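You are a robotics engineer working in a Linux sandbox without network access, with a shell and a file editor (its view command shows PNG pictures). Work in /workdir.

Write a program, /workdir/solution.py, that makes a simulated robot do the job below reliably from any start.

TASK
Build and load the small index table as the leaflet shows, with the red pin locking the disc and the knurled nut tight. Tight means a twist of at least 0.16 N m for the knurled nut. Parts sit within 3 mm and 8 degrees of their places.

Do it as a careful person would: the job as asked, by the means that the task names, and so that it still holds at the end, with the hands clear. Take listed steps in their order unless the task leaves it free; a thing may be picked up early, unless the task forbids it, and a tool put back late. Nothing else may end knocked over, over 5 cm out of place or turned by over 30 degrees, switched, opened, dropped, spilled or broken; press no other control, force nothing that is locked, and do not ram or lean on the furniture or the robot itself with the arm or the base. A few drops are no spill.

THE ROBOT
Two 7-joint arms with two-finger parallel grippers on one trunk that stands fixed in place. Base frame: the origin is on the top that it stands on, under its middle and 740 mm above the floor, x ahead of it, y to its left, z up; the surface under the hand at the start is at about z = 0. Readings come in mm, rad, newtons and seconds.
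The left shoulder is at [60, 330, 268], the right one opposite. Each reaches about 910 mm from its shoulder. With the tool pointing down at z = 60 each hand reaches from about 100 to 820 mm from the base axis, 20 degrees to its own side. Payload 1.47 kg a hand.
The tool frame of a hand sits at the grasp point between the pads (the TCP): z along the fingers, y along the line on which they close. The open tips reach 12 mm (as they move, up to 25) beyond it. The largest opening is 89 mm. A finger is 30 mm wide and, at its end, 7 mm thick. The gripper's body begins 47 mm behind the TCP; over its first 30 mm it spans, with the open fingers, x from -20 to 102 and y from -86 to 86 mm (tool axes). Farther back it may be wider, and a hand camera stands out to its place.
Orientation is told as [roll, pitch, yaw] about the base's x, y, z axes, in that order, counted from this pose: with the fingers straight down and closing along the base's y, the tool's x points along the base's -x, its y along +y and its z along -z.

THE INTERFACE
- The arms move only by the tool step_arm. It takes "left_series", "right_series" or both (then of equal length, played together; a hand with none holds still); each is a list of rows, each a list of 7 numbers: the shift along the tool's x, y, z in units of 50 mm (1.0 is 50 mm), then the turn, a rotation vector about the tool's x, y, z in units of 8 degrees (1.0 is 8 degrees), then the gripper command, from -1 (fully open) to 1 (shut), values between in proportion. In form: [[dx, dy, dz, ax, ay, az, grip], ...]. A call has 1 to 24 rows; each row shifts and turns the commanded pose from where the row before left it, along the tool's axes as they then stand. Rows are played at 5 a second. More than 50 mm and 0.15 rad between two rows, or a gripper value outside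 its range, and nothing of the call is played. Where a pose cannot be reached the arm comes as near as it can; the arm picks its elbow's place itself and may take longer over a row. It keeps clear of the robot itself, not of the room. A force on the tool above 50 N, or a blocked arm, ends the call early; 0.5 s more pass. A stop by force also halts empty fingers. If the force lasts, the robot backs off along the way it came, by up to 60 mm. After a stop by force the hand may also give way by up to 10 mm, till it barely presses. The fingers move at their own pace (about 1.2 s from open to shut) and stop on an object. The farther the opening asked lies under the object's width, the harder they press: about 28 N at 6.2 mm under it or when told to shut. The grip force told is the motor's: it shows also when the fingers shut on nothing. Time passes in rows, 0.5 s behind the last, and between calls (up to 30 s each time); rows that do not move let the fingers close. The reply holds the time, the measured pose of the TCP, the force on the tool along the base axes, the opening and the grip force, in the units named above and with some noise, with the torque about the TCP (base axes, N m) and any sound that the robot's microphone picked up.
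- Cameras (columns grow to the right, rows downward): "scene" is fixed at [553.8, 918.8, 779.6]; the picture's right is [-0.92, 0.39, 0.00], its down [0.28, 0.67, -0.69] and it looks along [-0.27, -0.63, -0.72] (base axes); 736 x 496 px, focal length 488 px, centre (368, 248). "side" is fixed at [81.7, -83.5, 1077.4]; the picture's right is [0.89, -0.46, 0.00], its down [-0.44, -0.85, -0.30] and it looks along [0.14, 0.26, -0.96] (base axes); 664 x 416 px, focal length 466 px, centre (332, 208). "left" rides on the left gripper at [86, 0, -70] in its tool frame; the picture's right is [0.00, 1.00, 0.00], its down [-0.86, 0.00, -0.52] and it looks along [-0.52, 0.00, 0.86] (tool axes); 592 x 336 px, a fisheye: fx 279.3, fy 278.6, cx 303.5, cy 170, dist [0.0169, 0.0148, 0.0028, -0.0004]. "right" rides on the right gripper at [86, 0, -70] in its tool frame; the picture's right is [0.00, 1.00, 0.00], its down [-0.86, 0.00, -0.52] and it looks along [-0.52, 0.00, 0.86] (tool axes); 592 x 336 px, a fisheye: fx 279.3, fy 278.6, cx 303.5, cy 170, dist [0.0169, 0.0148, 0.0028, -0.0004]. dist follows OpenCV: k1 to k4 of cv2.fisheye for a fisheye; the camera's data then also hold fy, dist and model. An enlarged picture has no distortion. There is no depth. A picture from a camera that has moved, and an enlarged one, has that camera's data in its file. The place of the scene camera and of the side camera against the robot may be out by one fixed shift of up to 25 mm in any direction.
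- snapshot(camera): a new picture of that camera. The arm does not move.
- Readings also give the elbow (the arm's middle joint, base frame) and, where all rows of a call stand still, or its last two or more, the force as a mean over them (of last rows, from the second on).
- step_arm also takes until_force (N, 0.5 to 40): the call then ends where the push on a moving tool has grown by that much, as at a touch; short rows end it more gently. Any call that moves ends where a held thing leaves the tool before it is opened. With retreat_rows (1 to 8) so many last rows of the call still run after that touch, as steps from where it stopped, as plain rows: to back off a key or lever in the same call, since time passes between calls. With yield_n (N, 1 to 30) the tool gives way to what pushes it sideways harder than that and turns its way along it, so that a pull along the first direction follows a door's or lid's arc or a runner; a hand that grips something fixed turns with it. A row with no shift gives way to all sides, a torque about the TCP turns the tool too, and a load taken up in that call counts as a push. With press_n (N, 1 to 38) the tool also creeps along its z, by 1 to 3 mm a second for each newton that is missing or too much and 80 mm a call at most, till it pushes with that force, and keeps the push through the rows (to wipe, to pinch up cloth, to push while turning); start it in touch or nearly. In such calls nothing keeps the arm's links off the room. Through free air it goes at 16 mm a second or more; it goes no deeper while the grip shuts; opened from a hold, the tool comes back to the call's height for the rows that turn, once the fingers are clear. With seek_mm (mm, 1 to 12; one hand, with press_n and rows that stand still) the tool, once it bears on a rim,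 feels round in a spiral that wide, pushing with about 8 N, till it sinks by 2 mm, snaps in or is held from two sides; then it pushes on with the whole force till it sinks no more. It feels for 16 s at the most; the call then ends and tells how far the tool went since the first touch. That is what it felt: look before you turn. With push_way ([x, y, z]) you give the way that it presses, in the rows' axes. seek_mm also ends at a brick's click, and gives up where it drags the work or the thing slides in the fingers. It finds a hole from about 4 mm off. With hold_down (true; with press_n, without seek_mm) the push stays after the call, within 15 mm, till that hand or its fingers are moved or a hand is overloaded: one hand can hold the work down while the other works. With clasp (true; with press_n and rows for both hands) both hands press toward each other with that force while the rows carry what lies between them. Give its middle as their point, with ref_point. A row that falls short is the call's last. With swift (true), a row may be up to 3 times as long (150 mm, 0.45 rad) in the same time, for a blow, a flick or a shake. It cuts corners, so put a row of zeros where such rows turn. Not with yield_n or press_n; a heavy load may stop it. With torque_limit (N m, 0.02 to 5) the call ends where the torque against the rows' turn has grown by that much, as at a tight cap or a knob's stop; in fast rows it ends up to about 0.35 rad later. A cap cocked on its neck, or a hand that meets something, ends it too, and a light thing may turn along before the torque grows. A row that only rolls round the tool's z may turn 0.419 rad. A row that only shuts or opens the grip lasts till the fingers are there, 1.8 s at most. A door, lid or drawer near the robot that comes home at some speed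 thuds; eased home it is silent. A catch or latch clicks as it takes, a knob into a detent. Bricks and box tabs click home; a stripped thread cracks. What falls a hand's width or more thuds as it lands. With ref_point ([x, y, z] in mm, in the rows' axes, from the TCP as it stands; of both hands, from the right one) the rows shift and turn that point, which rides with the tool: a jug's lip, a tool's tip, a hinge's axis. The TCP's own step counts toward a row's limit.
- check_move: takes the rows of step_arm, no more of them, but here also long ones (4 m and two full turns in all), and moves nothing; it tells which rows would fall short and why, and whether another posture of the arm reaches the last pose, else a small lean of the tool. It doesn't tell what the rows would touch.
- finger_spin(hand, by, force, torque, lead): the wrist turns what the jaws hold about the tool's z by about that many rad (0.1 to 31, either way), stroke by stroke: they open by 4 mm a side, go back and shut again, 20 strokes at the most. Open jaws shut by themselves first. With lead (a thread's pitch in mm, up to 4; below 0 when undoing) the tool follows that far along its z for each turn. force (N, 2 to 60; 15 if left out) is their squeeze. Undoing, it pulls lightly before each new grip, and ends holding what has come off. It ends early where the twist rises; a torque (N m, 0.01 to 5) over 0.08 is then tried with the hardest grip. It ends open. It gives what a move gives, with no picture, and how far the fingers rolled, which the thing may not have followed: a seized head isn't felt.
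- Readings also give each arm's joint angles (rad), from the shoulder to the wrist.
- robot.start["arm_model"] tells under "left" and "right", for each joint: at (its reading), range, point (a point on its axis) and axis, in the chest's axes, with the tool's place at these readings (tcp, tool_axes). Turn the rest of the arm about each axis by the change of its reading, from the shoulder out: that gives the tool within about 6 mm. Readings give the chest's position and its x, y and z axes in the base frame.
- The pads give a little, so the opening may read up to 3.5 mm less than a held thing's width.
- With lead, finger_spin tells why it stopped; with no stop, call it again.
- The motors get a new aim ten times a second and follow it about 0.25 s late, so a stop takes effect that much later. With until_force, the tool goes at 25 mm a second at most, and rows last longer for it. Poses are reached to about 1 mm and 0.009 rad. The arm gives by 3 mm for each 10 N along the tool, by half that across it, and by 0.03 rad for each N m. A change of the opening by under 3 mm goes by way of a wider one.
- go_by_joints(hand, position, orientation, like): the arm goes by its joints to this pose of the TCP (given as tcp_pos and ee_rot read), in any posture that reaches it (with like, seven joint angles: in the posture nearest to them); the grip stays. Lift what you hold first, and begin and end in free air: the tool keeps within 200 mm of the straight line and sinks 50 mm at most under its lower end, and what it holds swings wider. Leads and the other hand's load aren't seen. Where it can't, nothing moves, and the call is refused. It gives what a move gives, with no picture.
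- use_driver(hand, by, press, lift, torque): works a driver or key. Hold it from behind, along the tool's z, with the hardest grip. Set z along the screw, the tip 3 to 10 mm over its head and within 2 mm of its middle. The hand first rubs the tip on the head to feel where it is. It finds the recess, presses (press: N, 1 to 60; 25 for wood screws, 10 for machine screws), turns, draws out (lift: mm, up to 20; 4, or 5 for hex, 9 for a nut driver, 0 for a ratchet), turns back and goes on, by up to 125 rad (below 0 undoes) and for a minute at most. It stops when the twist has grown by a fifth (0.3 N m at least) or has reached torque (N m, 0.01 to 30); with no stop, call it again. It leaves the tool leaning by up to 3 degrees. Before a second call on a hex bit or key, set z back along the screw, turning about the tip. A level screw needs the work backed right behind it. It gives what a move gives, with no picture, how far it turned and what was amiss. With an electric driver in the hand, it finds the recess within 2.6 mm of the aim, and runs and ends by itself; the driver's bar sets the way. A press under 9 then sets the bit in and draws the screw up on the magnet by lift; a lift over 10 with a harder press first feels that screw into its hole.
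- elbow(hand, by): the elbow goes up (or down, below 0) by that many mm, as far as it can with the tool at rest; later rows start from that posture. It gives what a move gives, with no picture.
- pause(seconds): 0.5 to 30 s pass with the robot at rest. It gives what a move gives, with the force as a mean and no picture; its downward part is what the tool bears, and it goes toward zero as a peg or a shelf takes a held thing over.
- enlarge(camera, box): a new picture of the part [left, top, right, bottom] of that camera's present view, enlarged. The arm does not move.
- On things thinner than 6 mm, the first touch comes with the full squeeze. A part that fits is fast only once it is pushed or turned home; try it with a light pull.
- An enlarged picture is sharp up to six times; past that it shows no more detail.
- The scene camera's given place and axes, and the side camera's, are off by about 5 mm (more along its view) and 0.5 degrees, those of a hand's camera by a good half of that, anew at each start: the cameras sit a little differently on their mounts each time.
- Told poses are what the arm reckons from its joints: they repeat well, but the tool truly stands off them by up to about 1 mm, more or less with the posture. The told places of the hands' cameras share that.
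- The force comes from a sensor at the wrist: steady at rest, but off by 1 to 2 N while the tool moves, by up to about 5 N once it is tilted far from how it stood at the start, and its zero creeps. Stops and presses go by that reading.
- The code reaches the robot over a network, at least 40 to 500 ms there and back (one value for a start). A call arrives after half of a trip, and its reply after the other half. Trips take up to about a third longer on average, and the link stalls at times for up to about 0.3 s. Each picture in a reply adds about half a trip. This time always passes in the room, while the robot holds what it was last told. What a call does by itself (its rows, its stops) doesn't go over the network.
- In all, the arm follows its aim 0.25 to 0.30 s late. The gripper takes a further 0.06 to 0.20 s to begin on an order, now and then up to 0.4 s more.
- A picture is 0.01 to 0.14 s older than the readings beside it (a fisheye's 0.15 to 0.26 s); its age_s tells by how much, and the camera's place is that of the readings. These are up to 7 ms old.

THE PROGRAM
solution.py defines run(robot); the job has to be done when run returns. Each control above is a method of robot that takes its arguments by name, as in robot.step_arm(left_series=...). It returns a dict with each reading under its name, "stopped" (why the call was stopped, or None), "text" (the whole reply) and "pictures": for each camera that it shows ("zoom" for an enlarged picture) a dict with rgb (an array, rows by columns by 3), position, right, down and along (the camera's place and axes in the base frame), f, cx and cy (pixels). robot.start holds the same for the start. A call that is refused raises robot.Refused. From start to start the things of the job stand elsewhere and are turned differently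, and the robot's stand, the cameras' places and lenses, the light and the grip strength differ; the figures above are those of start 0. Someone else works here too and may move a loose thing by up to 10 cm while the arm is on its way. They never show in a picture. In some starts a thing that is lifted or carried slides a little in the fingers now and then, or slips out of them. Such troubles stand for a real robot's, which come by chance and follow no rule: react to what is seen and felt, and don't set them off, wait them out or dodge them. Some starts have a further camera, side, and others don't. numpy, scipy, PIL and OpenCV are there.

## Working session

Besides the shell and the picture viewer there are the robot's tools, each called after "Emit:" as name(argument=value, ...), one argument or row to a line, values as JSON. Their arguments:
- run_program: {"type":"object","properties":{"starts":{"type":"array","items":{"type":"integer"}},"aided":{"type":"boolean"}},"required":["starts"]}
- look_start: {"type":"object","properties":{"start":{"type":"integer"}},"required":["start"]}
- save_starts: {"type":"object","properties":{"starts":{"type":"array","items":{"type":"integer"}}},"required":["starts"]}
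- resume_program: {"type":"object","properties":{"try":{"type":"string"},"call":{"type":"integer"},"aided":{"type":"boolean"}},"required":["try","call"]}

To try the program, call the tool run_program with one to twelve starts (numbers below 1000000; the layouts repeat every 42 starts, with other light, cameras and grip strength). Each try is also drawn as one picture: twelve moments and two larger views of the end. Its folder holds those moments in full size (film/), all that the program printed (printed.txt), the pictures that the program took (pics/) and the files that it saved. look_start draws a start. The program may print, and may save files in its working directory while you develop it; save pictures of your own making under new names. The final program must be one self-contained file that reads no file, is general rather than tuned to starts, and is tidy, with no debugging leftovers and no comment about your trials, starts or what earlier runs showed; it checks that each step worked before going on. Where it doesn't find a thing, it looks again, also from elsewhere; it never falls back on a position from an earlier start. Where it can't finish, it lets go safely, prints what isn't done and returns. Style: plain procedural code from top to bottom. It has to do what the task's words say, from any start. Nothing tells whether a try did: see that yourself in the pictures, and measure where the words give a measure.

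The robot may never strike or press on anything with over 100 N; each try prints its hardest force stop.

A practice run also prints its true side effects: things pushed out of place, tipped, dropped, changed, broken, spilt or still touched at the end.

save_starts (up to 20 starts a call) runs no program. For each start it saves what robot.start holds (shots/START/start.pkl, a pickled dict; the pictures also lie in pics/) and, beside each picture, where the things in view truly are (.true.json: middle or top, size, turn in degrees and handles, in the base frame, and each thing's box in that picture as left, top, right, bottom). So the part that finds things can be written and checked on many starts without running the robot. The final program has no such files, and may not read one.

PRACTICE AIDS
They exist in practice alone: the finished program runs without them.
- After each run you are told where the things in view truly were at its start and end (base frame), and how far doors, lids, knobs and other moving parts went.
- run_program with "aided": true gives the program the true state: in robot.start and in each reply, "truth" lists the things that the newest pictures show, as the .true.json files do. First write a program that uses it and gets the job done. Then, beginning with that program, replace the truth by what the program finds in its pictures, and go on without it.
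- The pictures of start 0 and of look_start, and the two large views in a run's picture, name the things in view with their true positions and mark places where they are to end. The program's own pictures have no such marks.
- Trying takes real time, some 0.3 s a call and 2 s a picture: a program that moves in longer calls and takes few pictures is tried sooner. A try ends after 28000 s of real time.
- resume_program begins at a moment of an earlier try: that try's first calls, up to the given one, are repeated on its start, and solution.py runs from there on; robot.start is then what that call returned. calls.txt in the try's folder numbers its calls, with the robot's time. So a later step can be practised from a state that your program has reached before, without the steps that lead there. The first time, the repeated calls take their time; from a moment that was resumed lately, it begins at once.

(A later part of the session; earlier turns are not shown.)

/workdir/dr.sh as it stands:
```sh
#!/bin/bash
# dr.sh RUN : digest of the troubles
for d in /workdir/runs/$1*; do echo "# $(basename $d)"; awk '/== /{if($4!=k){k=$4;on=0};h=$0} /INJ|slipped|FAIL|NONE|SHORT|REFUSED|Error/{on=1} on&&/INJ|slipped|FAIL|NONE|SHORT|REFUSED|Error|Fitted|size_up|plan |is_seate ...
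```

Emit:
run_program(
  starts=[44,48,49,50,52,53,54,57,58,60,61,42],
)

```text
start 44: the program ran to its end; ended at 1221 s after 574 calls; force stops 0; side effects: none; picture: runs/023_start44/film.png
truly, at the start (base frame, mm): index table base middle [305.0, -45.0, 66.0], turned -90.0 degrees; thrust bearing middle [469.0, -4.0, 7.0], turned -85.0 degrees; spindle spacer middle [43.0, 120.0, 8.0], turned -128.0 degrees; lock block middle [199.0, 306.0, 10.0], turned -175.0 degrees; lock bush middle [364.0, 398.0, 11.0], turned -39.0 degrees; index disc middle [368.0, 238.0, 11.0], turned -2.0 degrees; hub cover middle [145.0, 418.0, 5.0], turned 135.0 degrees; nest block middle [460.0, -239.0, 7.0], turned 2.0 degrees; test piece middle [148.0, -75.0, 11.0], turned 170.0 degrees; nest block middle [159.0, 14.0, 7.0], turned -102.0 degrees; test piece middle [477.0, -439.0, 11.0], turned -144.0 degrees; nest block middle [219.0, -312.0, 7.0], turned 100.0 degrees; test piece middle [299.0, -341.0, 11.0], turned -15.0 degrees; nest block middle [554.0, -399.0, 7.0], turned -85.0 degrees; test piece middle [338.0, -419.0, 11.0], turned -149.0 degrees; sensor arm middle [369.0, -289.0, 13.0], turned 91.0 degrees
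truly, at the end (base frame, mm): index table base middle [305.0, -45.0, 66.0], turned -90.0 degrees; thrust bearing middle [305.0, -25.0, 22.0], turned -85.0 degrees; spindle spacer middle [305.0, -25.0, 37.0], turned 159.0 degrees; lock block middle [256.0, -74.0, 25.0], turned 0.0 degrees; lock bush middle [256.0, -74.0, 32.0], turned -98.0 degrees; index disc middle [305.0, -25.0, 56.0], turned -90.0 degrees; hub cover middle [305.0, -25.0, 72.0], turned 44.0 degrees; nest block middle [361.0, -24.0, 60.0], turned -91.0 degrees; test piece middle [306.0, -80.0, 71.0], turned 180.0 degrees; nest block middle [306.0, -80.0, 60.0], turned 0.0 degrees; test piece middle [249.0, -24.0, 71.0], turned -90.0 degrees; nest block middle [306.0, 31.0, 60.0], turned -180.0 degrees; test piece middle [361.0, -24.0, 71.0], turned 89.0 degrees; nest block middle [250.0, -24.0, 59.0], turned -90.0 degrees; test piece middle [306.0, 31.0, 71.0], turned -180.0 degrees; sensor arm middle [305.0, -109.0, 117.0], turned -90.0 degrees
done 18 tries 21 real 2158

start 48: the program ran to its end; ended at 1340 s after 633 calls; force stops 0; side effects: none; picture: runs/023_start48/film.png
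truly, at the start (base frame, mm): index table base middle [305.0, 105.0, 66.0], turned -90.0 degrees; thrust bearing middle [186.0, 310.0, 7.0], turned -13.0 degrees; spindle spacer middle [421.0, 106.0, 8.0], turned -69.0 degrees; lock block middle [471.0, 198.0, 10.0], turned 20.0 degrees; lock bush middle [304.0, 460.0, 11.0], turned -94.0 degrees; index disc middle [379.0, 334.0, 11.0], turned -83.0 degrees; hub cover middle [317.0, 548.0, 5.0], turned 7.0 degrees; nest block middle [128.0, 79.0, 7.0], turned -84.0 degrees; test piece middle [357.0, -217.0, 11.0], turned 161.0 degrees; nest block middle [359.0, -285.0, 7.0], turned 120.0 degrees; test piece middle [300.0, -221.0, 11.0], turned 35.0 degrees; nest block middle [170.0, -176.0, 7.0], turned 110.0 degrees; test piece middle [254.0, -78.0, 11.0], turned 123.0 degrees; nest block middle [136.0, 3.0, 7.0], turned -151.0 degrees; test piece middle [346.0, -55.0, 11.0], turned 19.0 degrees; sensor arm middle [640.0, -207.0, 13.0], turned -170.0 degrees
truly, at the end (base frame, mm): index table base middle [305.0, 105.0, 66.0], turned -90.0 degrees; thrust bearing middle [305.0, 126.0, 22.0], turned -29.0 degrees; spindle spacer middle [305.0, 125.0, 37.0], turned -112.0 degrees; lock block middle [255.0, 76.0, 25.0], turned 0.0 degrees; lock bush middle [256.0, 75.0, 32.0], turned 23.0 degrees; index disc middle [305.0, 125.0, 56.0], turned 0.0 degrees; hub cover middle [305.0, 125.0, 72.0], turned -77.0 degrees; nest block middle [305.0, 69.0, 59.0], turned 180.0 degrees; test piece middle [306.0, 182.0, 71.0], turned 180.0 degrees; nest block middle [249.0, 125.0, 59.0], turned -90.0 degrees; test piece middle [248.0, 126.0, 71.0], turned 90.0 degrees; nest block middle [306.0, 182.0, 60.0], turned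 0.0 degrees; test piece middle [361.0, 125.0, 71.0], turned -91.0 degrees; nest block middle [361.0, 125.0, 60.0], turned -90.0 degrees; test piece middle [305.0, 69.0, 71.0], turned -1.0 degrees; sensor arm middle [305.0, 41.0, 117.0], turned -90.0 degrees
done 18 tries 23 real 2587

start 49: the program ran to its end; ended at 1371 s after 586 calls; force stops 0; side effects: none; picture: runs/023_start49/film.png
truly, at the start (base frame, mm): index table base middle [221.0, -19.0, 66.0], turned 127.0 degrees; thrust bearing middle [29.0, 91.0, 7.0], turned 151.0 degrees; spindle spacer middle [231.0, 384.0, 8.0], turned 8.0 degrees; lock block middle [211.0, 219.0, 10.0], turned -81.0 degrees; lock bush middle [164.0, 284.0, 11.0], turned -141.0 degrees; index disc middle [372.0, 247.0, 11.0], turned -81.0 degrees; hub cover middle [327.0, 446.0, 5.0], turned -29.0 degrees; nest block middle [264.0, -204.0, 7.0], turned 85.0 degrees; test piece middle [159.0, -226.0, 11.0], turned 146.0 degrees; nest block middle [440.0, -13.0, 7.0], turned 171.0 degrees; test piece middle [502.0, -300.0, 11.0], turned 138.0 degrees; nest block middle [224.0, -313.0, 7.0], turned -44.0 degrees; test piece middle [498.0, -119.0, 11.0], turned 110.0 degrees; nest block middle [304.0, -294.0, 7.0], turned -31.0 degrees; test piece middle [384.0, -234.0, 11.0], turned 98.0 degrees; sensor arm middle [431.0, -152.0, 13.0], turned 107.0 degrees
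truly, at the end (base frame, mm): index table base middle [222.0, -19.0, 66.0], turned 127.0 degrees; thrust bearing middle [234.0, -35.0, 22.0], turned 8.0 degrees; spindle spacer middle [234.0, -35.0, 37.0], turned 179.0 degrees; lock block middle [244.0, 34.0, 25.0], turned 37.0 degrees; lock bush middle [244.0, 34.0, 32.0], turned -132.0 degrees; index disc middle [234.0, -35.0, 56.0], turned 36.0 degrees; hub cover middle [233.0, -35.0, 72.0], turned -143.0 degrees; nest block middle [201.0, 11.0, 59.0], turned -144.0 degrees; test piece middle [202.0, 10.0, 71.0], turned 36.0 degrees; nest block middle [266.0, -80.0, 60.0], turned 36.0 degrees; test piece middle [280.0, -2.0, 71.0], turned 127.0 degrees; nest block middle [188.0, -67.0, 60.0], turned -54.0 degrees; test piece middle [266.0, -80.0, 71.0], turned -144.0 degrees; nest block middle [279.0, -2.0, 59.0], turned -53.0 degrees; test piece middle [188.0, -67.0, 71.0], turned 127.0 degrees; sensor arm middle [183.0, 32.0, 117.0], turned 127.0 degrees
done 18 tries 21 real 2578

start 50: the program ran to its end; ended at 2598 s after 1165 calls; force stops 1, the hardest at 50 N; side effects: none; picture: runs/023_start50/film.png
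truly, at the start (base frame, mm): index table base middle [305.0, 8.0, 66.0], turned -95.0 degrees; thrust bearing middle [479.0, 386.0, 7.0], turned 99.0 degrees; spindle spacer middle [428.0, 70.0, 8.0], turned 21.0 degrees; lock block middle [220.0, 244.0, 10.0], turned -115.0 degrees; lock bush middle [154.0, 181.0, 11.0], turned -114.0 degrees; index disc middle [404.0, 245.0, 11.0], turned -83.0 degrees; hub cover middle [587.0, 403.0, 5.0], turned 50.0 degrees; nest block middle [356.0, -153.0, 7.0], turned 74.0 degrees; test piece middle [255.0, 180.0, 11.0], turned -41.0 degrees; nest block middle [341.0, -329.0, 7.0], turned -45.0 degrees; test piece middle [459.0, -116.0, 11.0], turned -42.0 degrees; nest block middle [96.0, -67.0, 7.0], turned -91.0 degrees; test piece middle [253.0, -216.0, 11.0], turned -49.0 degrees; nest block middle [544.0, -389.0, 7.0], turned -157.0 degrees; test piece middle [356.0, -258.0, 11.0], turned -33.0 degrees; sensor arm middle [161.0, -301.0, 13.0], turned -60.0 degrees
truly, at the end (base frame, mm): index table base middle [305.0, 8.0, 66.0], turned -95.0 degrees; thrust bearing middle [307.0, 28.0, 22.0], turned 49.0 degrees; spindle spacer middle [307.0, 28.0, 37.0], turned -28.0 degrees; lock block middle [254.0, -17.0, 25.0], turned 85.0 degrees; lock bush middle [254.0, -18.0, 32.0], turned 153.0 degrees; index disc middle [307.0, 28.0, 56.0], turned -94.0 degrees; hub cover middle [307.0, 28.0, 72.0], turned -45.0 degrees; nest block middle [303.0, -27.0, 59.0], turned -4.0 degrees; test piece middle [363.0, 24.0, 71.0], turned -94.0 degrees; nest block middle [311.0, 84.0, 60.0], turned -4.0 degrees; test piece middle [303.0, -27.0, 71.0], turned -4.0 degrees; nest block middle [363.0, 24.0, 59.0], turned -94.0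 degrees; test piece middle [295.0, -185.0, 11.0], turned -150.0 degrees; nest block middle [251.0, 32.0, 60.0], turned -93.0 degrees; test piece middle [356.0, -258.0, 11.0], turned -33.0 degrees; sensor arm middle [161.0, -301.0, 13.0], turned -60.0 degrees
done 13 tries 38 real 3802

start 52: the program ran to its end; ended at 1296 s after 593 calls; force stops 0; side effects: none; picture: runs/023_start52/film.png
truly, at the start (base frame, mm): index table base middle [286.0, 231.0, 66.0], turned 179.0 degrees; thrust bearing middle [135.0, 425.0, 7.0], turned -151.0 degrees; spindle spacer middle [111.0, 525.0, 8.0], turned 94.0 degrees; lock block middle [348.0, 632.0, 10.0], turned -75.0 degrees; lock bush middle [458.0, 176.0, 11.0], turned -177.0 degrees; index disc middle [400.0, 449.0, 11.0], turned -77.0 degrees; hub cover middle [308.0, 705.0, 5.0], turned 80.0 degrees; nest block middle [237.0, -7.0, 7.0], turned -12.0 degrees; test piece middle [430.0, 234.0, 11.0], turned 99.0 degrees; nest block middle [148.0, -47.0, 7.0], turned -41.0 degrees; test piece middle [427.0, 106.0, 11.0], turned 53.0 degrees; nest block middle [282.0, -87.0, 7.0], turned -155.0 degrees; test piece middle [362.0, -150.0, 11.0], turned -168.0 degrees; nest block middle [620.0, -117.0, 7.0], turned -125.0 degrees; test piece middle [538.0, -44.0, 11.0], turned -140.0 degrees; sensor arm middle [380.0, 23.0, 13.0], turned 16.0 degrees
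truly, at the end (base frame, mm): index table base middle [286.0, 231.0, 66.0], turned 179.0 degrees; thrust bearing middle [307.0, 231.0, 22.0], turned 43.0 degrees; spindle spacer middle [306.0, 230.0, 37.0], turned -132.0 degrees; lock block middle [258.0, 281.0, 25.0], turned -91.0 degrees; lock bush middle [257.0, 280.0, 32.0], turned 21.0 degrees; index disc middle [306.0, 230.0, 56.0], turned 90.0 degrees; hub cover middle [306.0, 230.0, 72.0], turned -56.0 degrees; nest block middle [250.0, 230.0, 59.0], turned 90.0 degrees; test piece middle [250.0, 230.0, 71.0], turned 89.0 degrees; nest block middle [362.0, 231.0, 60.0], turned 90.0 degrees; test piece middle [306.0, 173.0, 71.0], turned 0.0 degrees; nest block middle [307.0, 174.0, 60.0], turned -180.0 degrees; test piece middle [306.0, 286.0, 71.0], turned -180.0 degrees; nest block middle [306.0, 286.0, 59.0], turned -180.0 degrees; test piece middle [363.0, 230.0, 71.0], turned -90.0 degrees; sensor arm middle [222.0, 232.0, 117.0], turned 179.0 degrees
done 18 tries 23 real 2401

start 53: the program ran to its end; ended at 1319 s after 741 calls; force stops 0; side effects: none; picture: runs/023_start53/film.png
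truly, at the start (base frame, mm): index table base middle [305.0, -95.0, 66.0], turned -90.0 degrees; thrust bearing middle [162.0, -17.0, 7.0], turned 44.0 degrees; spindle spacer middle [442.0, -72.0, 8.0], turned 7.0 degrees; lock block middle [40.0, 212.0, 10.0], turned 83.0 degrees; lock bush middle [154.0, 134.0, 11.0], turned 83.0 degrees; index disc middle [368.0, 145.0, 11.0], turned -74.0 degrees; hub cover middle [332.0, 335.0, 5.0], turned -51.0 degrees; nest block middle [226.0, -261.0, 7.0], turned -71.0 degrees; test piece middle [478.0, -25.0, 11.0], turned 67.0 degrees; nest block middle [145.0, -402.0, 7.0], turned 53.0 degrees; test piece middle [522.0, -360.0, 11.0], turned 70.0 degrees; nest block middle [159.0, -259.0, 7.0], turned 81.0 degrees; test piece middle [334.0, -377.0, 11.0], turned 48.0 degrees; nest block middle [153.0, -127.0, 7.0], turned 139.0 degrees; test piece middle [389.0, -400.0, 11.0], turned 54.0 degrees; sensor arm middle [331.0, -312.0, 13.0], turned -27.0 degrees
truly, at the end (base frame, mm): index table base middle [305.0, -95.0, 66.0], turned -90.0 degrees; thrust bearing middle [305.0, -75.0, 22.0], turned -46.0 degrees; spindle spacer middle [305.0, -75.0, 37.0], turned -53.0 degrees; lock block middle [255.0, -124.0, 25.0], turned 180.0 degrees; lock bush middle [255.0, -124.0, 32.0], turned 156.0 degrees; index disc middle [305.0, -75.0, 56.0], turned -90.0 degrees; hub cover middle [305.0, -75.0, 72.0], turned -122.0 degrees; nest block middle [305.0, -131.0, 59.0], turned 180.0 degrees; test piece middle [306.0, -131.0, 71.0], turned 0.0 degrees; nest block middle [250.0, -76.0, 60.0], turned -90.0 degrees; test piece middle [250.0, -75.0, 71.0], turned -89.0 degrees; nest block middle [304.0, -20.0, 60.0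], turned -180.0 degrees; test piece middle [362.0, -75.0, 71.0], turned 90.0 degrees; nest block middle [362.0, -75.0, 60.0], turned 90.0 degrees; test piece middle [304.0, -20.0, 71.0], turned -180.0 degrees; sensor arm middle [305.0, -159.0, 117.0], turned -90.0 degrees
done 18 tries 26 real 2555

start 54: the program ran to its end; ended at 1236 s after 654 calls; force stops 0; side effects: none; picture: runs/023_start54/film.png
truly, at the start (base frame, mm): index table base middle [254.0, 204.0, 66.0], turned -101.0 degrees; thrust bearing middle [413.0, 213.0, 7.0], turned -80.0 degrees; spindle spacer middle [382.0, 429.0, 8.0], turned 88.0 degrees; lock block middle [67.0, 455.0, 10.0], turned -19.0 degrees; lock bush middle [330.0, 394.0, 11.0], turned -53.0 degrees; index disc middle [527.0, 576.0, 11.0], turned -79.0 degrees; hub cover middle [167.0, 549.0, 5.0], turned -168.0 degrees; nest block middle [99.0, -93.0, 7.0], turned -44.0 degrees; test piece middle [477.0, -169.0, 11.0], turned -24.0 degrees; nest block middle [106.0, 63.0, 7.0], turned -180.0 degrees; test piece middle [425.0, 127.0, 11.0], turned 48.0 degrees; nest block middle [357.0, 25.0, 7.0], turned -170.0 degrees; test piece middle [217.0, -98.0, 11.0], turned -41.0 degrees; nest block middle [282.0, -110.0, 7.0], turned -95.0 degrees; test piece middle [413.0, -161.0, 11.0], turned 28.0 degrees; sensor arm middle [456.0, 353.0, 13.0], turned -130.0 degrees
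truly, at the end (base frame, mm): index table base middle [254.0, 204.0, 66.0], turned -101.0 degrees; thrust bearing middle [258.0, 224.0, 22.0], turned -105.0 degrees; spindle spacer middle [258.0, 223.0, 37.0], turned 10.0 degrees; lock block middle [199.0, 185.0, 25.0], turned -101.0 degrees; lock bush middle [199.0, 186.0, 32.0], turned 56.0 degrees; index disc middle [258.0, 224.0, 56.0], turned 166.0 degrees; hub cover middle [258.0, 224.0, 72.0], turned 90.0 degrees; nest block middle [204.0, 237.0, 60.0], turned 76.0 degrees; test piece middle [204.0, 238.0, 71.0], turned -104.0 degrees; nest block middle [246.0, 170.0, 60.0], turned -14.0 degrees; test piece middle [246.0, 170.0, 71.0], turned 166.0 degrees; nest block middle [313.0, 211.0, 60.0], turned -104.0 degrees; test piece middle [313.0, 211.0, 71.0], turned 77.0 degrees; nest block middle [272.0, 279.0, 60.0], turned -14.0 degrees; test piece middle [272.0, 278.0, 71.0], turned 167.0 degrees; sensor arm middle [241.0, 141.0, 117.0], turned -101.0 degrees
done 18 tries 21 real 2664

start 57: the program ran to its end; ended at 1227 s after 540 calls; force stops 0; side effects: none; picture: runs/023_start57/film.png
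truly, at the start (base frame, mm): index table base middle [250.0, -113.0, 66.0], turned -16.0 degrees; thrust bearing middle [156.0, 64.0, 7.0], turned -93.0 degrees; spindle spacer middle [280.0, 77.0, 8.0], turned 51.0 degrees; lock block middle [287.0, 408.0, 10.0], turned 97.0 degrees; lock bush middle [525.0, 337.0, 11.0], turned 40.0 degrees; index disc middle [350.0, 215.0, 11.0], turned 165.0 degrees; hub cover middle [198.0, 261.0, 5.0], turned 173.0 degrees; nest block middle [207.0, -396.0, 7.0], turned 17.0 degrees; test piece middle [344.0, -244.0, 11.0], turned -18.0 degrees; nest block middle [212.0, -307.0, 7.0], turned 84.0 degrees; test piece middle [578.0, -375.0, 11.0], turned -39.0 degrees; nest block middle [415.0, -263.0, 7.0], turned 127.0 degrees; test piece middle [508.0, -381.0, 11.0], turned -33.0 degrees; nest block middle [545.0, -461.0, 7.0], turned -20.0 degrees; test piece middle [558.0, -297.0, 11.0], turned 118.0 degrees; sensor arm middle [317.0, -289.0, 13.0], turned -5.0 degrees
truly, at the end (base frame, mm): index table base middle [250.0, -113.0, 66.0], turned -16.0 degrees; thrust bearing middle [231.0, -108.0, 22.0], turned -33.0 degrees; spindle spacer middle [231.0, -107.0, 37.0], turned 37.0 degrees; lock block middle [265.0, -169.0, 25.0], turned -105.0 degrees; lock bush middle [265.0, -168.0, 32.0], turned -7.0 degrees; index disc middle [231.0, -107.0, 56.0], turned 74.0 degrees; hub cover middle [231.0, -107.0, 72.0], turned -144.0 degrees; nest block middle [177.0, -91.0, 60.0], turned -106.0 degrees; test piece middle [285.0, -123.0, 71.0], turned 73.0 degrees; nest block middle [247.0, -54.0, 60.0], turned 164.0 degrees; test piece middle [215.0, -161.0, 71.0], turned -17.0 degrees; nest block middle [285.0, -123.0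, 59.0], turned -106.0 degrees; test piece middle [178.0, -91.0, 71.0], turned 74.0 degrees; nest block middle [215.0, -161.0, 60.0], turned 163.0 degrees; test piece middle [248.0, -53.0, 71.0], turned 164.0 degrees; sensor arm middle [311.0, -130.0, 117.0], turned -16.0 degrees
done 18 tries 19 real 2330

start 58: the program ran to its end; ended at 1124 s after 530 calls; force stops 0; side effects: none; picture: runs/023_start58/film.png
truly, at the start (base frame, mm): index table base middle [284.0, 21.0, 66.0], turned -85.0 degrees; thrust bearing middle [74.0, 136.0, 7.0], turned 39.0 degrees; spindle spacer middle [102.0, -9.0, 8.0], turned -175.0 degrees; lock block middle [221.0, 195.0, 10.0], turned 122.0 degrees; lock bush middle [359.0, 183.0, 11.0], turned -63.0 degrees; index disc middle [411.0, 445.0, 11.0], turned 89.0 degrees; hub cover middle [294.0, 307.0, 5.0], turned -166.0 degrees; nest block middle [313.0, -312.0, 7.0], turned 24.0 degrees; test piece middle [197.0, -283.0, 11.0], turned 74.0 degrees; nest block middle [106.0, -98.0, 7.0], turned 96.0 degrees; test piece middle [412.0, -139.0, 11.0], turned 130.0 degrees; nest block middle [130.0, -239.0, 7.0], turned -20.0 degrees; test piece middle [411.0, 122.0, 11.0], turned -150.0 degrees; nest block middle [163.0, -162.0, 7.0], turned 9.0 degrees; test piece middle [521.0, -255.0, 11.0], turned 22.0 degrees; sensor arm middle [452.0, -50.0, 13.0], turned -94.0 degrees
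truly, at the end (base frame, mm): index table base middle [284.0, 21.0, 66.0], turned -85.0 degrees; thrust bearing middle [282.0, 41.0, 22.0], turned 49.0 degrees; spindle spacer middle [282.0, 41.0, 37.0], turned 132.0 degrees; lock block middle [237.0, -13.0, 25.0], turned 5.0 degrees; lock bush middle [236.0, -12.0, 32.0], turned -129.0 degrees; index disc middle [282.0, 41.0, 56.0], turned 4.0 degrees; hub cover middle [282.0, 41.0, 72.0], turned 107.0 degrees; nest block middle [226.0, 38.0, 59.0], turned 94.0 degrees; test piece middle [278.0, 98.0, 71.0], turned 4.0 degrees; nest block middle [338.0, 45.0, 60.0], turned -87.0 degrees; test piece middle [285.0, -14.0, 71.0], turned -176.0 degrees; nest block middle [278.0, 98.0, 60.0], turned -176.0 degrees; test piece middle [337.0, 46.0, 71.0], turned -87.0 degrees; nest block middle [285.0, -14.0, 59.0], turned -176.0 degrees; test piece middle [226.0, 38.0, 71.0], turned 95.0 degrees; sensor arm middle [290.0, -43.0, 117.0], turned -85.0 degrees
done 18 tries 19 real 2274

start 60: the program ran to its end; ended at 1340 s after 614 calls; force stops 0; side effects: none; picture: runs/023_start60/film.png
truly, at the start (base frame, mm): index table base middle [280.0, 251.0, 66.0], turned 1.0 degrees; thrust bearing middle [279.0, 395.0, 7.0], turned 156.0 degrees; spindle spacer middle [30.0, 436.0, 8.0], turned -168.0 degrees; lock block middle [326.0, 700.0, 10.0], turned 49.0 degrees; lock bush middle [217.0, 457.0, 11.0], turned 15.0 degrees; index disc middle [92.0, 695.0, 11.0], turned 86.0 degrees; hub cover middle [257.0, 710.0, 5.0], turned 43.0 degrees; nest block middle [592.0, 11.0, 7.0], turned 101.0 degrees; test piece middle [96.0, -69.0, 11.0], turned 109.0 degrees; nest block middle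 [51.0, 112.0, 7.0], turned 0.0 degrees; test piece middle [202.0, -82.0, 11.0], turned 54.0 degrees; nest block middle [167.0, 402.0, 7.0], turned -98.0 degrees; test piece middle [222.0, 47.0, 11.0], turned 101.0 degrees; nest block middle [52.0, 201.0, 7.0], turned -120.0 degrees; test piece middle [400.0, 71.0, 11.0], turned -169.0 degrees; sensor arm middle [312.0, -90.0, 13.0], turned 179.0 degrees
truly, at the end (base frame, mm): index table base middle [280.0, 251.0, 66.0], turned 1.0 degrees; thrust bearing middle [260.0, 251.0, 22.0], turned 126.0 degrees; spindle spacer middle [260.0, 251.0, 37.0], turned -2.0 degrees; lock block middle [310.0, 202.0, 25.0], turned 1.0 degrees; lock bush middle [310.0, 202.0, 32.0], turned -158.0 degrees; index disc middle [260.0, 251.0, 56.0], turned -88.0 degrees; hub cover middle [260.0, 251.0, 72.0], turned 121.0 degrees; nest block middle [262.0, 195.0, 59.0], turned -179.0 degrees; test piece middle [262.0, 195.0, 71.0], turned -179.0 degrees; nest block middle [204.0, 250.0, 60.0], turned -89.0 degrees; test piece middle [204.0, 249.0, 71.0], turned -89.0 degrees; nest block middle [315.0, 253.0, 59.0], turned 91.0 degrees; test piece middle [257.0, 307.0, 71.0], turned 1.0 degrees; nest block middle [257.0, 307.0, 60.0], turned -179.0 degrees; test piece middle [315.0, 252.0, 71.0], turned -89.0 degrees; sensor arm middle [344.0, 252.0, 117.0], turned 1.0 degrees
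done 18 tries 24 real 2452

start 61: the program ran to its end; ended at 570 s after 295 calls; force stops 0; side effects: none; picture: runs/023_start61/film.png
truly, at the start (base frame, mm): index table base middle [252.0, 182.0, 66.0], turned -83.0 degrees; thrust bearing middle [70.0, 90.0, 7.0], turned 171.0 degrees; spindle spacer middle [138.0, 403.0, 8.0], turned -90.0 degrees; lock block middle [25.0, 432.0, 10.0], turned -179.0 degrees; lock bush middle [405.0, 311.0, 11.0], turned 49.0 degrees; index disc middle [326.0, 434.0, 11.0], turned -178.0 degrees; hub cover middle [261.0, 682.0, 5.0], turned -7.0 degrees; nest block middle [399.0, 207.0, 7.0], turned -146.0 degrees; test piece middle [370.0, -22.0, 11.0], turned 65.0 degrees; nest block middle [165.0, -90.0, 7.0], turned -61.0 degrees; test piece middle [125.0, 36.0, 11.0], turned -146.0 degrees; nest block middle [332.0, -217.0, 7.0], turned 112.0 degrees; test piece middle [228.0, -27.0, 11.0], turned 165.0 degrees; nest block middle [300.0, -134.0, 7.0], turned 38.0 degrees; test piece middle [156.0, -151.0, 11.0], turned 142.0 degrees; sensor arm middle [304.0, -9.0, 13.0], turned 92.0 degrees
truly, at the end (base frame, mm): index table base middle [252.0, 182.0, 66.0], turned -83.0 degrees; thrust bearing middle [249.0, 202.0, 22.0], turned -167.0 degrees; spindle spacer middle [250.0, 202.0, 37.0], turned -173.0 degrees; lock block middle [206.0, 147.0, 25.0], turned 7.0 degrees; lock bush middle [206.0, 147.0, 32.0], turned -75.0 degrees; index disc middle [249.0, 202.0, 56.0], turned -83.0 degrees; hub cover middle [261.0, 682.0, 5.0], turned -7.0 degrees; nest block middle [399.0, 207.0, 7.0], turned -145.0 degrees; test piece middle [370.0, -22.0, 11.0], turned 65.0 degrees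; nest block middle [165.0, -90.0, 7.0], turned -61.0 degrees; test piece middle [125.0, 36.0, 11.0], turned -146.0 degrees; nest block middle [332.0, -217.0, 7.0], turned 112.0 degrees; test piece middle [228.0, -27.0, 11.0], turned 165.0 degrees; nest block middle [300.0, -134.0, 7.0], turned 38.0 degrees; test piece middle [156.0, -151.0, 11.0], turned 142.0 degrees; sensor arm middle [304.0, -9.0, 13.0], turned 92.0 degrees
f"the {other} arm cannot get out of the way")
RuntimeError: the right arm cannot get out of the way

done 6 tries 10 real 1193

start 42: the program ran to its end; ended at 1088 s after 531 calls; force stops 0; side effects: none; picture: runs/023_start42/film.png
truly, at the start (base frame, mm): index table base middle [305.0, 205.0, 66.0], turned -90.0 degrees; thrust bearing middle [182.0, 396.0, 7.0], turned -13.0 degrees; spindle spacer middle [193.0, 538.0, 8.0], turned 15.0 degrees; lock block middle [432.0, 362.0, 10.0], turned 153.0 degrees; lock bush middle [170.0, 251.0, 11.0], turned -140.0 degrees; index disc middle [402.0, 498.0, 11.0], turned 99.0 degrees; hub cover middle [356.0, 669.0, 5.0], turned -11.0 degrees; nest block middle [85.0, 99.0, 7.0], turned 67.0 degrees; test piece middle [122.0, -22.0, 11.0], turned 121.0 degrees; nest block middle [313.0, -6.0, 7.0], turned 152.0 degrees; test piece middle [395.0, -22.0, 11.0], turned 70.0 degrees; nest block middle [474.0, 203.0, 7.0], turned 131.0 degrees; test piece middle [394.0, -150.0, 11.0], turned -62.0 degrees; nest block middle [117.0, 179.0, 7.0], turned 9.0 degrees; test piece middle [230.0, -55.0, 11.0], turned 59.0 degrees; sensor arm middle [479.0, 105.0, 13.0], turned 116.0 degrees
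truly, at the end (base frame, mm): index table base middle [305.0, 205.0, 66.0], turned -90.0 degrees; thrust bearing middle [305.0, 225.0, 22.0], turned -14.0 degrees; spindle spacer middle [305.0, 225.0, 37.0], turned -84.0 degrees; lock block middle [255.0, 176.0, 25.0], turned -90.0 degrees; lock bush middle [255.0, 176.0, 32.0], turned -53.0 degrees; index disc middle [305.0, 225.0, 56.0], turned -2.0 degrees; hub cover middle [305.0, 225.0, 72.0], turned -103.0 degrees; nest block middle [249.0, 227.0, 60.0], turned -91.0 degrees; test piece middle [306.0, 282.0, 71.0], turned -2.0 degrees; nest block middle [361.0, 224.0, 60.0], turned -92.0 degrees; test piece middle [303.0, 170.0, 71.0], turned -2.0 degrees; nest block middle [303.0, 170.0, 59.0], turned 178.0 degrees; test piece middle [250.0, 227.0, 71.0], turned -91.0 degrees; nest block middle [306.0, 282.0, 60.0], turned -2.0 degrees; test piece middle [360.0, 224.0, 71.0], turned 88.0 degrees; sensor arm middle [305.0, 141.0, 117.0], turned -90.0 degrees
done 18 tries 20 real 2211
```

```bash
cd /workdir; N=60 ./dr.sh 023_start61 | cut -c1-220; tail -32 runs/023_start61/log.txt | cut -c1-260
```

```text
# 023_start61
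76 MOVE SHORT left [241 -49 105 56 0 -32] [260 71 67 139 0 -32] [-1.03 0 -0 2.57 -0.29 1.09 -0.3 ] stopped in row 17 (left hand): the held thing left the tool; the commanded pose is now the measured one
93 size_up v007 block 1.00 [57.8 591.1 10.5] lean 1
95 plan block [58 591 10] left w=26 0 0 price=2.4
115 is_seated v010 1.00
115 Fitted: lock block
152 MOVE SHORT left [200 -61 63 233 0 -0] [307 -29 118 230 0 0] [0.99 -0.43 -0.5 2.76 -0.29 0.79 1.1 ] stopped in row 11 (left hand): the held thing left the tool; the commanded pose is now the measured one
170 size_up v022 bush 0.98 [394.5 254.4 9.7] lean 77
172 plan bush [395 254 10] lean 77 left relay w=21 -12 64 price=7.3 to lean 1
187 plan bush [355 595 11] left w=21 0 0 price=2.7
211 is_seated v029 0.99
211 Fitted: lock bush
290 MOVE SHORT right [380 -75 330 180 0 0] [414 53 158 174 -0 59] [-1.38 -0.08 2.45 3.03 0.22 -0.96 0.04] stopped in row 11 (right hand): the arm was blocked (arm near the robot's body); the commanded pose is now the mea
292 MOVE SHORT right [380 -75 330 180 0 0] [415 53 162 174 -0 59] [-1.36 -0.04 2.44 3.03 0.24 -0.95 0.01] stopped in row 2 (right hand): the arm was blocked (arm near the robot's body); the commanded pose is now the meas
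294 MOVE SHORT right [380 -75 330 180 0 0] [415 53 162 174 -0 59] [-1.36 -0.04 2.43 3.03 0.24 -0.95 0.01] stopped in row 2 (right hand): the arm was blocked (arm near the robot's body); the commanded pose is now the meas
 plan = next(filter(None, (choose_plan(job, thing, step) for thing in loose)), None)
 plan = next(filter(None, (choose_plan(job, thing, step) for thing in loose)), None)
 raise RuntimeError(f"the {other} arm cannot get out of the way")
RuntimeError: the right arm cannot get out of the way
295 END done 6
  File "/workdir/core.py", line 1736, in build
    if tries[step.name] > 20 or not attempt(job, step):
                                    ~~~~~~~^^^^^^^^^^^
  File "/workdir/devrun.py", line 89, in attempt
    return k<S['upto'] and at(job,st)
                           ~~^^^^^^^^
  File "/workdir/core.py", line 1673, in attempt
    plan = next(filter(None, (choose_plan(job, thing, step) for thing in loose)), None)
  File "/workdir/core.py", line 1673, in <genexpr>
    plan = next(filter(None, (choose_plan(job, thing, step) for thing in loose)), None)
                              ~~~~~~~~~~~^^^^^^^^^^^^^^^^^^
  File "/workdir/devrun.py", line 34, in g
    r=f(*a,**k);after(r,*a,**k);return r
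  File "/workdir/core.py", line 1385, in choose_plan
    plan = seating_plan(job, thing, step) if is_level(thing) or thing.kind == "sensor" else None
           ~~~~~~~~~~~~^^^^^^^^^^^^^^^^^^
  File "/workdir/core.py", line 1370, in seating_plan
    direct = cheapest(job, thing, fitting, lambda _: seats)
  File "/workdir/core.py", line 1338, in cheapest
    elif (anywhere or in_reach(hand, plan["pick"])) and in_reach(hand, plan["drop"]):
                      ~~~~~~~~^^^^^^^^^^^^^^^^^^^^
  File "/workdir/core.py", line 1317, in in_reach
    known.append(len(verdicts) < 150 and reachable(job, hand, there.tool, there.opening))
                                         ~~~~~~~~~^^^^^^^^^^^^^^^^^^^^^^^^^^^^^^^^^^^^^^
  File "/workdir/core.py", line 932, in reachable
    use(job, hand)
    ~~~^^^^^^^^^^^
  File "/workdir/core.py", line 902, in use
    raise RuntimeError(f"the {other} arm cannot get out of the way")
RuntimeError: the right arm cannot get out of the way

[295 570s] END done 6
```

```bash
cd /workdir; N=70 ./dr.sh 023_start50 | cut -c1-200
```

```text
# 023_start50
131 MOVE SHORT left [410 -64 106 300 0 -12] [387 -63 106 281 -0 -12] [0.33 -0.1 0.69 2.52 0.42 0.72 1.36] stopped in row 21 (left hand): the held thing left the tool; the commanded pose is now the mea
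149 size_up v016 bush 0.94 [201.7 -6.4 9.9] lean 77
153 plan bush [202 -6 10] lean 77 left relay w=21 0 76 price=12.5 to lean 0
165 MOVE SHORT left [173 -66 156 336 0 76] [306 -67 116 225 0 42] [0.14 -0.56 1.65 2.62 2.69 -0.4 -1.28] None
166 MOVE SHORT left [365 -68 80 87 0 0] [348 -68 59 127 0 12] [3.06 -1.1 -1.55 2.39 1.88 -1.03 -2.99] None
185 size_up v021 bush 0.61 [192.5 13.5 8.5] lean 79
185 FAIL size_up
202 size_up v029 bush 0.93 [196.7 8.9 9.4] lean 77
208 plan bush [197 9 9] lean 77 left relay w=21 -12 66 price=7.6 to lean 1
224 plan bush [160 55 11] left w=21 0 0 price=1.6
245 is_seated v034 1.00
245 Fitted: lock bush
360 MOVE SHORT left [356 -45 125 131 0 0] [287 -18 74 171 -0 -0] [-0.07 -0.35 0.44 2.87 0.25 0.61 -0.33] stopped in row 9 (left hand): the held thing left the tool; the commanded pose is now the measu
377 size_up v058 nut 0.83 [301.6 307.9 14.4] lean 39
379 plan nut [302 308 14] lean 39 left relay w=34 22 -16 price=2.8 to lean 1
396 plan nut [460 309 11] left w=34 0 0 price=0.0
423 is_seated v065 0.96
423 Fitted: knurled nut
560 FAIL is_seated
569 size_up v086 piece 0.96 [361.4 22.8 71.7] lean 1
569 FAIL size_up
619 size_up v114 piece 0.69 [353.8 16.8 56.4] lean 92
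619 FAIL size_up
641 size_up v127 piece 0.38 [505.5 615.1 -6.7] lean 159
641 FAIL size_up
650 size_up v130 piece 0.32 [496.8 618.6 -7 ] lean 155
650 FAIL size_up
690 size_up v156 piece 0.78 [562 -785.9 15.5] lean 68
690 FAIL size_up
690 FAIL size_up
692 MOVE SHORT right [758 -44 87 232 0 20] [744 -44 114 232 0 20] [-0.97 0.99 0.25 0.97 0.09 1 -1.04] stopped in row 19 (right hand): the force on the tool passed its limit at 50 N (the readings are f
692 FAIL size_up
701 size_up v159 piece 0.36 [512.8 -773.5 15 ] lean 114
701 FAIL size_up
753 FAIL look_again
758 plan piece [252 -217 11] right w=12 -12 -12 price=2.0
779 plan piece [253 -218 11] right w=16 0 0 price=1.7
801 plan piece [253 -217 11] right w=12 -12 -12 price=1.8
823 plan piece [254 -219 11] right w=16 0 0 price=2.7
844 plan piece [253 -218 11] right w=16 22 22 price=3.5
865 plan piece [256 -220 11] right w=16 -22 -22 price=3.5
876 MOVE SHORT right [432 46 129 218 0 -22] [370 40 164 182 0 -22] [0.44 0.06 0.27 2.13 -0.02 1.34 -0.01] stopped in row 19 (right hand): the held thing left the tool; the commanded pose is now the me
895 size_up v221 piece 0.92 [321.5 -135.3 11.4] lean 1
900 plan piece [322 -135 11] left w=12 0 0 price=1.7
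922 plan piece [321 -135 11] left w=12 0 0 price=2.2
929 FAIL take
931 plan piece [320 -135 11] left w=12 -22 -22 price=3.3
951 plan piece [319 -136 11] left w=12 -22 -22 price=4.1
975 plan piece [318 -136 11] right w=12 0 0 price=4.7
996 plan piece [318 -137 11] right w=12 0 0 price=4.2
1003 FAIL take
1005 plan piece [318 -138 11] right w=12 32 32 price=5.0
1026 plan piece [318 -140 11] right w=12 -32 -32 price=5.0
1046 plan piece [317 -139 11] right w=12 -32 -32 price=5.1
1055 MOVE SHORT right [472 48 148 306 0 -32] [337 36 76 101 -0 -32] [-0.04 0.04 0.4 2.52 0.59 0.95 0.66] stopped in row 8 (right hand): the held thing left the tool; the commanded pose is now the meas
1074 size_up v244 piece 0.93 [330.7 -175 9.6] lean 95
1076 plan piece [331 -175 10] lean 95 right relay w=12 58 -36 price=5.2 to lean 1
1095 plan piece [295 -186 11] left w=16 0 0 price=1.6
1119 plan piece [294 -185 11] left w=16 0 0 price=1.6
1139 plan piece [294 -185 11] left w=12 0 0 price=2.0
1165 END done 13
```

```bash
cd /workdir; awk -F'[][ ]' '$2>=538 && $2<=570 || $2>=756 && $2<=802' runs/023_start50/log.txt | cut -c1-210; echo; awk -F'[][ ]' '$2>=262 && $2<=294' runs/023_start61/log.txt | cut -c1-200 | head -30
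```

```text
[540 1283s]  plan piece [253. 178.  11.]  left relay=False w=16 pick [246. -38. 179.   0.] c=0.8 drop [432. -45. 130.   0.] c=0.0 price=1.2 held=[-0. 35.]
[544 1293s]   take v081 piece 0.98 [ 0.35  1.58 -0.04] [-0.    0.   -1.91]
[546 1299s]   sink to 0 left -0.1 xy [ 0.11 -0.26] F [-0.8  0.3 -0.2]
[548 1300s]   grip [-0.33  0.   -0.02] [-0.   -0.    0.04] w 16.1
[552 1307s]   held v082 0.99 [-0.    0.05  0.  ] [-0.    0.    0.01] w 16.1
[552 1307s]   measure_seat v082 nest 1.00 [-1.07  1.01 -0.1 ] [ 0.   -0.    0.31]
[554 1312s]   sink to 13 left 13.1 xy [ 0.09 -0.14] F [-0.5  0.2 -0.5]
[555 1315s]   sink to -2 left -0.7 xy [ 0.89 -0.44] F [-0.3 -0.4  2.4]
[560 1320s]   is_seated v083 piece 0.98 [-0.21 -2.03  4.26] [-0.62  0.01  0.06]
[560 1320s]  FAIL is_seated
[560 1320s] == 13 test piece 2
[569 1333s]   size_up v086 piece 0.96 [361.4  22.8  71.7] lean 1
[569 1333s]    doubt 0.25
[569 1333s]    doubt 0.20
[569 1333s]    doubt 0.25
[569 1333s]  FAIL size_up
[758 1751s]  plan piece [ 252. -217.   11.]  right relay=False w=12 pick [228.  31. 188. -12.] c=0.0 drop [468.  49. 125. -12.] c=0.0 price=2.0 held=[ 2.7 37.7]
[762 1762s]   take v203 piece 0.97 [1.48 0.3  0.02] [-0.   -0.    2.89]
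[764 1767s]   sink to 0 left -0.2 xy [0.11 0.26] F [ 0.7  1.3 -1.8]
[766 1769s]   grip [-0.49  0.45 -0.92] [ 0.   -0.   -0.58] w 12.0
[770 1776s]   held v204 0.97 [-0.01  0.19 -0.02] [ 0.   -0.    0.01] w 12.0
[770 1776s]   measure_seat v204 nest 0.94 [-0.23 -0.35  0.13] [0.   0.   0.44]
[772 1781s]   stop: stopped in row 5 (right hand): as much as [0.7 1.3 0.3] w 12.0 
[772 1781s]   sink to 13 left 21.2 xy [1.16 1.66] F [0.7 1.3 0.3]
[774 1788s]   sink to 12 left 11.5 xy [-0.29 -1.32] F [ 0.5  1.3 -2.2]
[775 1791s]   stop: stopped in row 13 (right hand): as much as [ 0.2  1.4 -1.1] w 12.0 
[775 1791s]   sink to -4 left 1.0 xy [-0.09 -1.12] F [ 0.2  1.4 -1.1]
[777 1794s]  FAIL insert
[777 1794s] == 13 test piece 2
[779 1794s]  plan piece [ 253. -218.   11.]  right relay=False w=16 pick [223.  30. 101.   0.] c=1.7 drop [465.  49. 215.   0.] c=0.0 price=1.7 held=[ 0. 35.]
[782 1801s]   take v205 piece 1.00 [-0.43  0.47 -0.1 ] [ 0.    0.   -0.82]
[784 1806s]   sink to 0 left -0.3 xy [-0.26 -0.36] F [ 0.4  1.2 -1.7]
[786 1809s]   grip [-0.8   0.12 -0.62] [-0.   -0.    0.04] w 16.1
[791 1818s]   held v206 1.00 [-0.02  0.   -0.06] [ 0.  0. -0.] w 16.1
[791 1818s]   measure_seat v206 nest 0.93 [-0.71  0.94  0.26] [-0.    0.    1.15]
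[793 1823s]   stop: stopped in row 5 (right hand): as much as [0.1 1.2 0.4] w 16.1 
[793 1823s]   sink to 13 left 21.0 xy [0.82 1.27] F [0.1 1.2 0.4]
[796 1832s]   sink to 12 left 11.6 xy [-0.39 -0.12] F [ 0.3  1.7 -2.2]
[797 1835s]   stop: stopped in row 11 (right hand): as much as [ 0.5  1.7 -1.3] w 16.1 
[797 1835s]   sink to -4 left 2.6 xy [-0.09 -0.12] F [ 0.5  1.7 -1.3]
[799 1838s]  FAIL insert
[799 1838s] == 13 test piece 2
[801 1838s]  plan piece [ 253. -217.   11.]  right relay=False w=12 pick [228.  31. 190. -12.] c=0.0 drop [462.  50. 304. -12.] c=0.2 price=1.8 held=[ 2.7 37.7]

[263 508s]   is_seated v038 disc 0.97 [-0.08  0.23  0.02] [ 0.26 -0.35 -0.33]
[263 508s] PRINT Fitted: index disc
[263 508s] == 5 red pin
[268 518s]  plan pin [ 97. -67.  11.]  right relay=False w=22 pick [277.  77. 119. -22.] c=4.0 drop [480.  73. 173.  68.] c=0.4 price=7.2 held=[-39.3  37.4]
[271 529s]   take v039 pin 0.99 [0.04 0.38 0.27] [ 0.   -0.   -1.56]
[273 534s]   sink to 0 left 0.6 xy [-0.36  0.08] F [ 0.4  0.2 -0.5]
[275 536s]   grip [ 0.37 -0.11 -0.97] [-0.   -0.   -0.11] w 22.0
[279 542s]   held v040 1.00 [ 0.17 -0.03  0.01] [-0.   -0.01  0.  ] w 22.0
[279 542s]   measure_seat v040 disc 0.98 [-0.73 -3.84  0.  ] [ 0.    0.   -0.27]
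[281 546s]   sink to 31 left 31.2 xy [ 0.16 -0.52] F [-0.8 -0.8 -1. ]
[284 558s]   sink to -2 left -0.7 xy [1.46 2.08] F [-1.3 -1.2 -0.1]
[289 562s]   is_seated v041 pin 0.94 [ 0.4   1.22 -0.33] [-0.3   0.07 -0.  ]
[289 562s] PRINT Fitted: red pin
[289 562s] == 6 hub cover
[290 566s]   stop: stopped in row 11 (right hand): the arm was blocked (arm near the robot's body) [-1.3 -1.3 -0.5] w 28.8 
[290 566s]   MOVE SHORT right [380. -75. 330. 180.   0.   0.] [414.  53. 158. 174.  -0.  59.] [-1.38 -0.08  2.45  3.03  0.22 -0.96  0.04] stopped in row 11 (right hand): the arm was blocked (arm near 
[291 566s]   stop: stopped in row 2 (right hand): the arm was blocked (arm near the robot's body) [-1.3 -1.3 -0.3] w 28.8 
[292 567s]   stop: stopped in row 2 (right hand): the arm was blocked (arm near the robot's body) [-0.5 -1.3 -0.2] w 28.8 
[292 567s]   MOVE SHORT right [380. -75. 330. 180.   0.   0.] [415.  53. 162. 174.  -0.  59.] [-1.36 -0.04  2.44  3.03  0.24 -0.95  0.01] stopped in row 2 (right hand): the arm was blocked (arm near t
[293 568s]   stop: stopped in row 1 (right hand): the arm was blocked (arm near the robot's body) [-0.8 -0.9 -0.5] w 28.8 
[294 569s]   stop: stopped in row 2 (right hand): the arm was blocked (arm near the robot's body) [-0.8 -1.1 -0.4] w 28.8 
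[294 569s]   MOVE SHORT right [380. -75. 330. 180.   0.   0.] [415.  53. 162. 174.  -0.  59.] [-1.36 -0.04  2.43  3.03  0.24 -0.95  0.01] stopped in row 2 (right hand): the arm was blocked (arm near t
```

```bash
cd /workdir; for s in 44 48 49 52 53 54 57 58 60 42; do N=22 ./dr.sh 023_start$s | cut -c1-150 | sed -e 's/\[[-0-9. ]*\] stopped in row.*held thing left.*/SLIP/' | grep -v -e Fitted -e END; done
```

```text
# 023_start44
145 FAIL take
165 size_up v019 spacer 0.51 [86.6 45.8 -6 ] lean 17
165 FAIL size_up
174 size_up v022 spacer 0.79 [85.3 49.1 9.1] lean 179
179 plan spacer [85 49 8] left w=28 -12 -12 price=5.1
200 is_seated v025 1.00
237 MOVE SHORT left [569 -50 74 165 0 -22] [570 -50 78 166 0 -22] [0.46 0.96 0.73 1.22 -0.59 1.57 0.08] None
237 FAIL take
247 plan pin [438 -126 11] right w=22 -22 68 price=4.4
269 is_seated v032 0.99
507 MOVE SHORT right [312 38 180 232 0 0] [314 25 127 153 -0 1] [-0.03 -0.43 0.48 2.73 0.27 0.8 0.25] stopped in row 16 (right hand): the held thing l
525 size_up v071 arm 0.84 [376.9 -227.9 12.7] lean 1
527 plan arm [377 -228 12] right w=24 0 0 price=0.4
543 is_seated v074 1.00
# 023_start48
178 MOVE SHORT left [269 -39 144 174 0 0] [300 -15 111 207 0 1] [-0.25 -0.46 0.56 2.79 0.34 0.77 0.23] stopped in row 9 (left hand): the held thing le
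194 size_up v026 disc 0.91 [375.6 315.5 11.4] lean 0
196 plan disc [376 316 11] left w=43 0 0 price=0.0
221 is_seated v032 0.98
272 MOVE SHORT right [380 -75 330 180 0 0] [413 38 170 164 -0 54] [-0.89 -1.41 1.27 2.86 -1.01 -1.07 1.86] None
276 plan cover [317 548 5] left w=48 0 0 price=1.4
299 is_seated v043 1.00
516 MOVE SHORT left [360 -34 116 215 -0 3] [357 -35 112 215 -0 3] [-0.27 -0.34 0.92 2.63 0.36 0.7 0.36] None
519 is_seated v071 0.99
# 023_start49
209 MOVE SHORT right [514 52 51 255 -0 32] [345 12 69 140 0 32] [-0.79 -0.46 1.16 2.96 -0.57 0.02 1.47] stopped in row 16 (right hand): the arm was bl
219 plan pin [355 -398 11] right relay w=8 0 0 price=8.3 to lean 90
238 plan pin [370 85 11] left w=22 -12 78 price=2.1
263 is_seated v027 1.00
# 023_start52
150 MOVE SHORT left [265 -12 136 86 0 -12] [264 -12 136 87 -0 -12] [0.33 -0.6 0.04 2.86 -0.24 0.91 -1.34] stopped in row 8 (left hand): the held thing
166 size_up v021 spacer 0.89 [318.8 280.2 23.8] lean 2
168 plan spacer [319 280 24] lean 0 left w=28 0 0 price=0.4
188 is_seated v025 0.99
228 MOVE SHORT left [190 -10 120 129 0 78] [262 -39 122 208 -0 30] [1.78 -1.66 -1.03 3.16 -1.57 1.66 1.57] None
241 plan pin [139 113 11] left w=22 32 -58 price=7.6
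261 is_seated v033 1.00
464 MOVE SHORT left [589 -53 66 64 0 0] [564 -53 65 64 -0 0] [3.06 -1.4 -1.59 1.73 -1.4 1.51 -1.31] None
464 FAIL take
471 plan piece [363 -151 11] left w=12 12 12 price=1.6
481 MOVE SHORT left [259 -19 158 289 0 12] [462 -58 60 160 -0 12] [2.69 -1.33 -1.59 2.32 -1.52 1.21 0.52] stopped in row 7 (left hand): the held thing
503 size_up v069 piece 0.91 [341.5 -118 9.4] lean 100
505 plan piece [342 -118 9] lean 100 right relay w=12 58 -38 price=7.4 to lean 4
523 plan piece [264 -20 11] left w=16 0 0 price=0.5
543 is_seated v074 1.00
# 023_start53
251 MOVE SHORT left [473 -59 76 74 -0 -0] [470 -59 72 75 0 0] [0.24 0.35 0.8 2.22 -0.38 0.71 -1.57] None
254 is_seated v021 0.98
309 MOVE SHORT left [377 -34 74 152 0 -22] [379 -14 133 157 -0 -18] [-0.34 0.07 0.65 2.24 -0.15 1.15 -0.24] None
309 FAIL take
314 plan pin [386 100 11] right w=22 -12 78 price=4.2
317 MOVE SHORT right [549 55 64 64 0 -12] [551 54 65 64 0 -12] [0.17 0.59 0.77 1.98 -0.32 0.66 2.16] None
317 FAIL take
319 plan pin [386 100 11] right w=22 32 -58 price=4.8
338 is_seated v029 0.98
488 MOVE SHORT right [138 -40 57 183 0 -12] [161 -40 84 183 -0 -12] [-2.62 2 1.87 2.93 -1.16 2.16 1.05] None
488 FAIL take
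532 plan nest [145 -403 7] right relay w=50 -32 -32 price=14.6 to lean 0
547 plan nest [161 71 6] right w=50 0 0 price=5.5
568 is_seated v053 1.00
640 FAIL is_seated
649 size_up v069 piece 0.99 [304.1 -20.5 71.7] lean 1
651 plan piece [304 -21 72] lean 0 right w=12 0 0 price=0.0
665 is_seated v072 0.93
# 023_start54
# 023_start57
# 023_start58
48 MOVE SHORT right [324 64 276 108 0 15] [323 65 280 108 -0 15] [-0.04 -1.17 0.88 2.4 0.65 1.47 0.64] None
65 plan block [222 195 10] left w=26 -12 -12 price=2.6
89 is_seated v005 1.00
# 023_start60
211 FAIL take
214 plan pin [249 -7 11] right relay w=22 12 12 price=2.6 to lean 90
229 plan pin [475 -154 11] right w=22 -12 78 price=1.7
266 is_seated v037 0.99
329 MOVE SHORT left [117 40 75 132 0 -22] [138 40 73 132 -1 -22] [-0.63 -0.75 0.32 3.11 0.01 1.08 -0.57] stopped in row 22 (left hand): the arm was bl
329 FAIL take
334 plan nest [166 402 7] left relay w=36 -22 -22 price=8.2 to lean 0
354 plan nest [478 -155 6] right w=50 0 0 price=9.6
358 FAIL take
360 plan nest [480 -160 6] right w=50 0 0 price=9.2
380 is_seated v050 1.00
# 023_start42
88 FAIL take
109 size_up v013 bearing 0.87 [207.3 352.1 6.7] lean 2
111 plan bearing [207 352 7] left w=42 -22 -22 price=5.2
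133 is_seated v016 0.95
```

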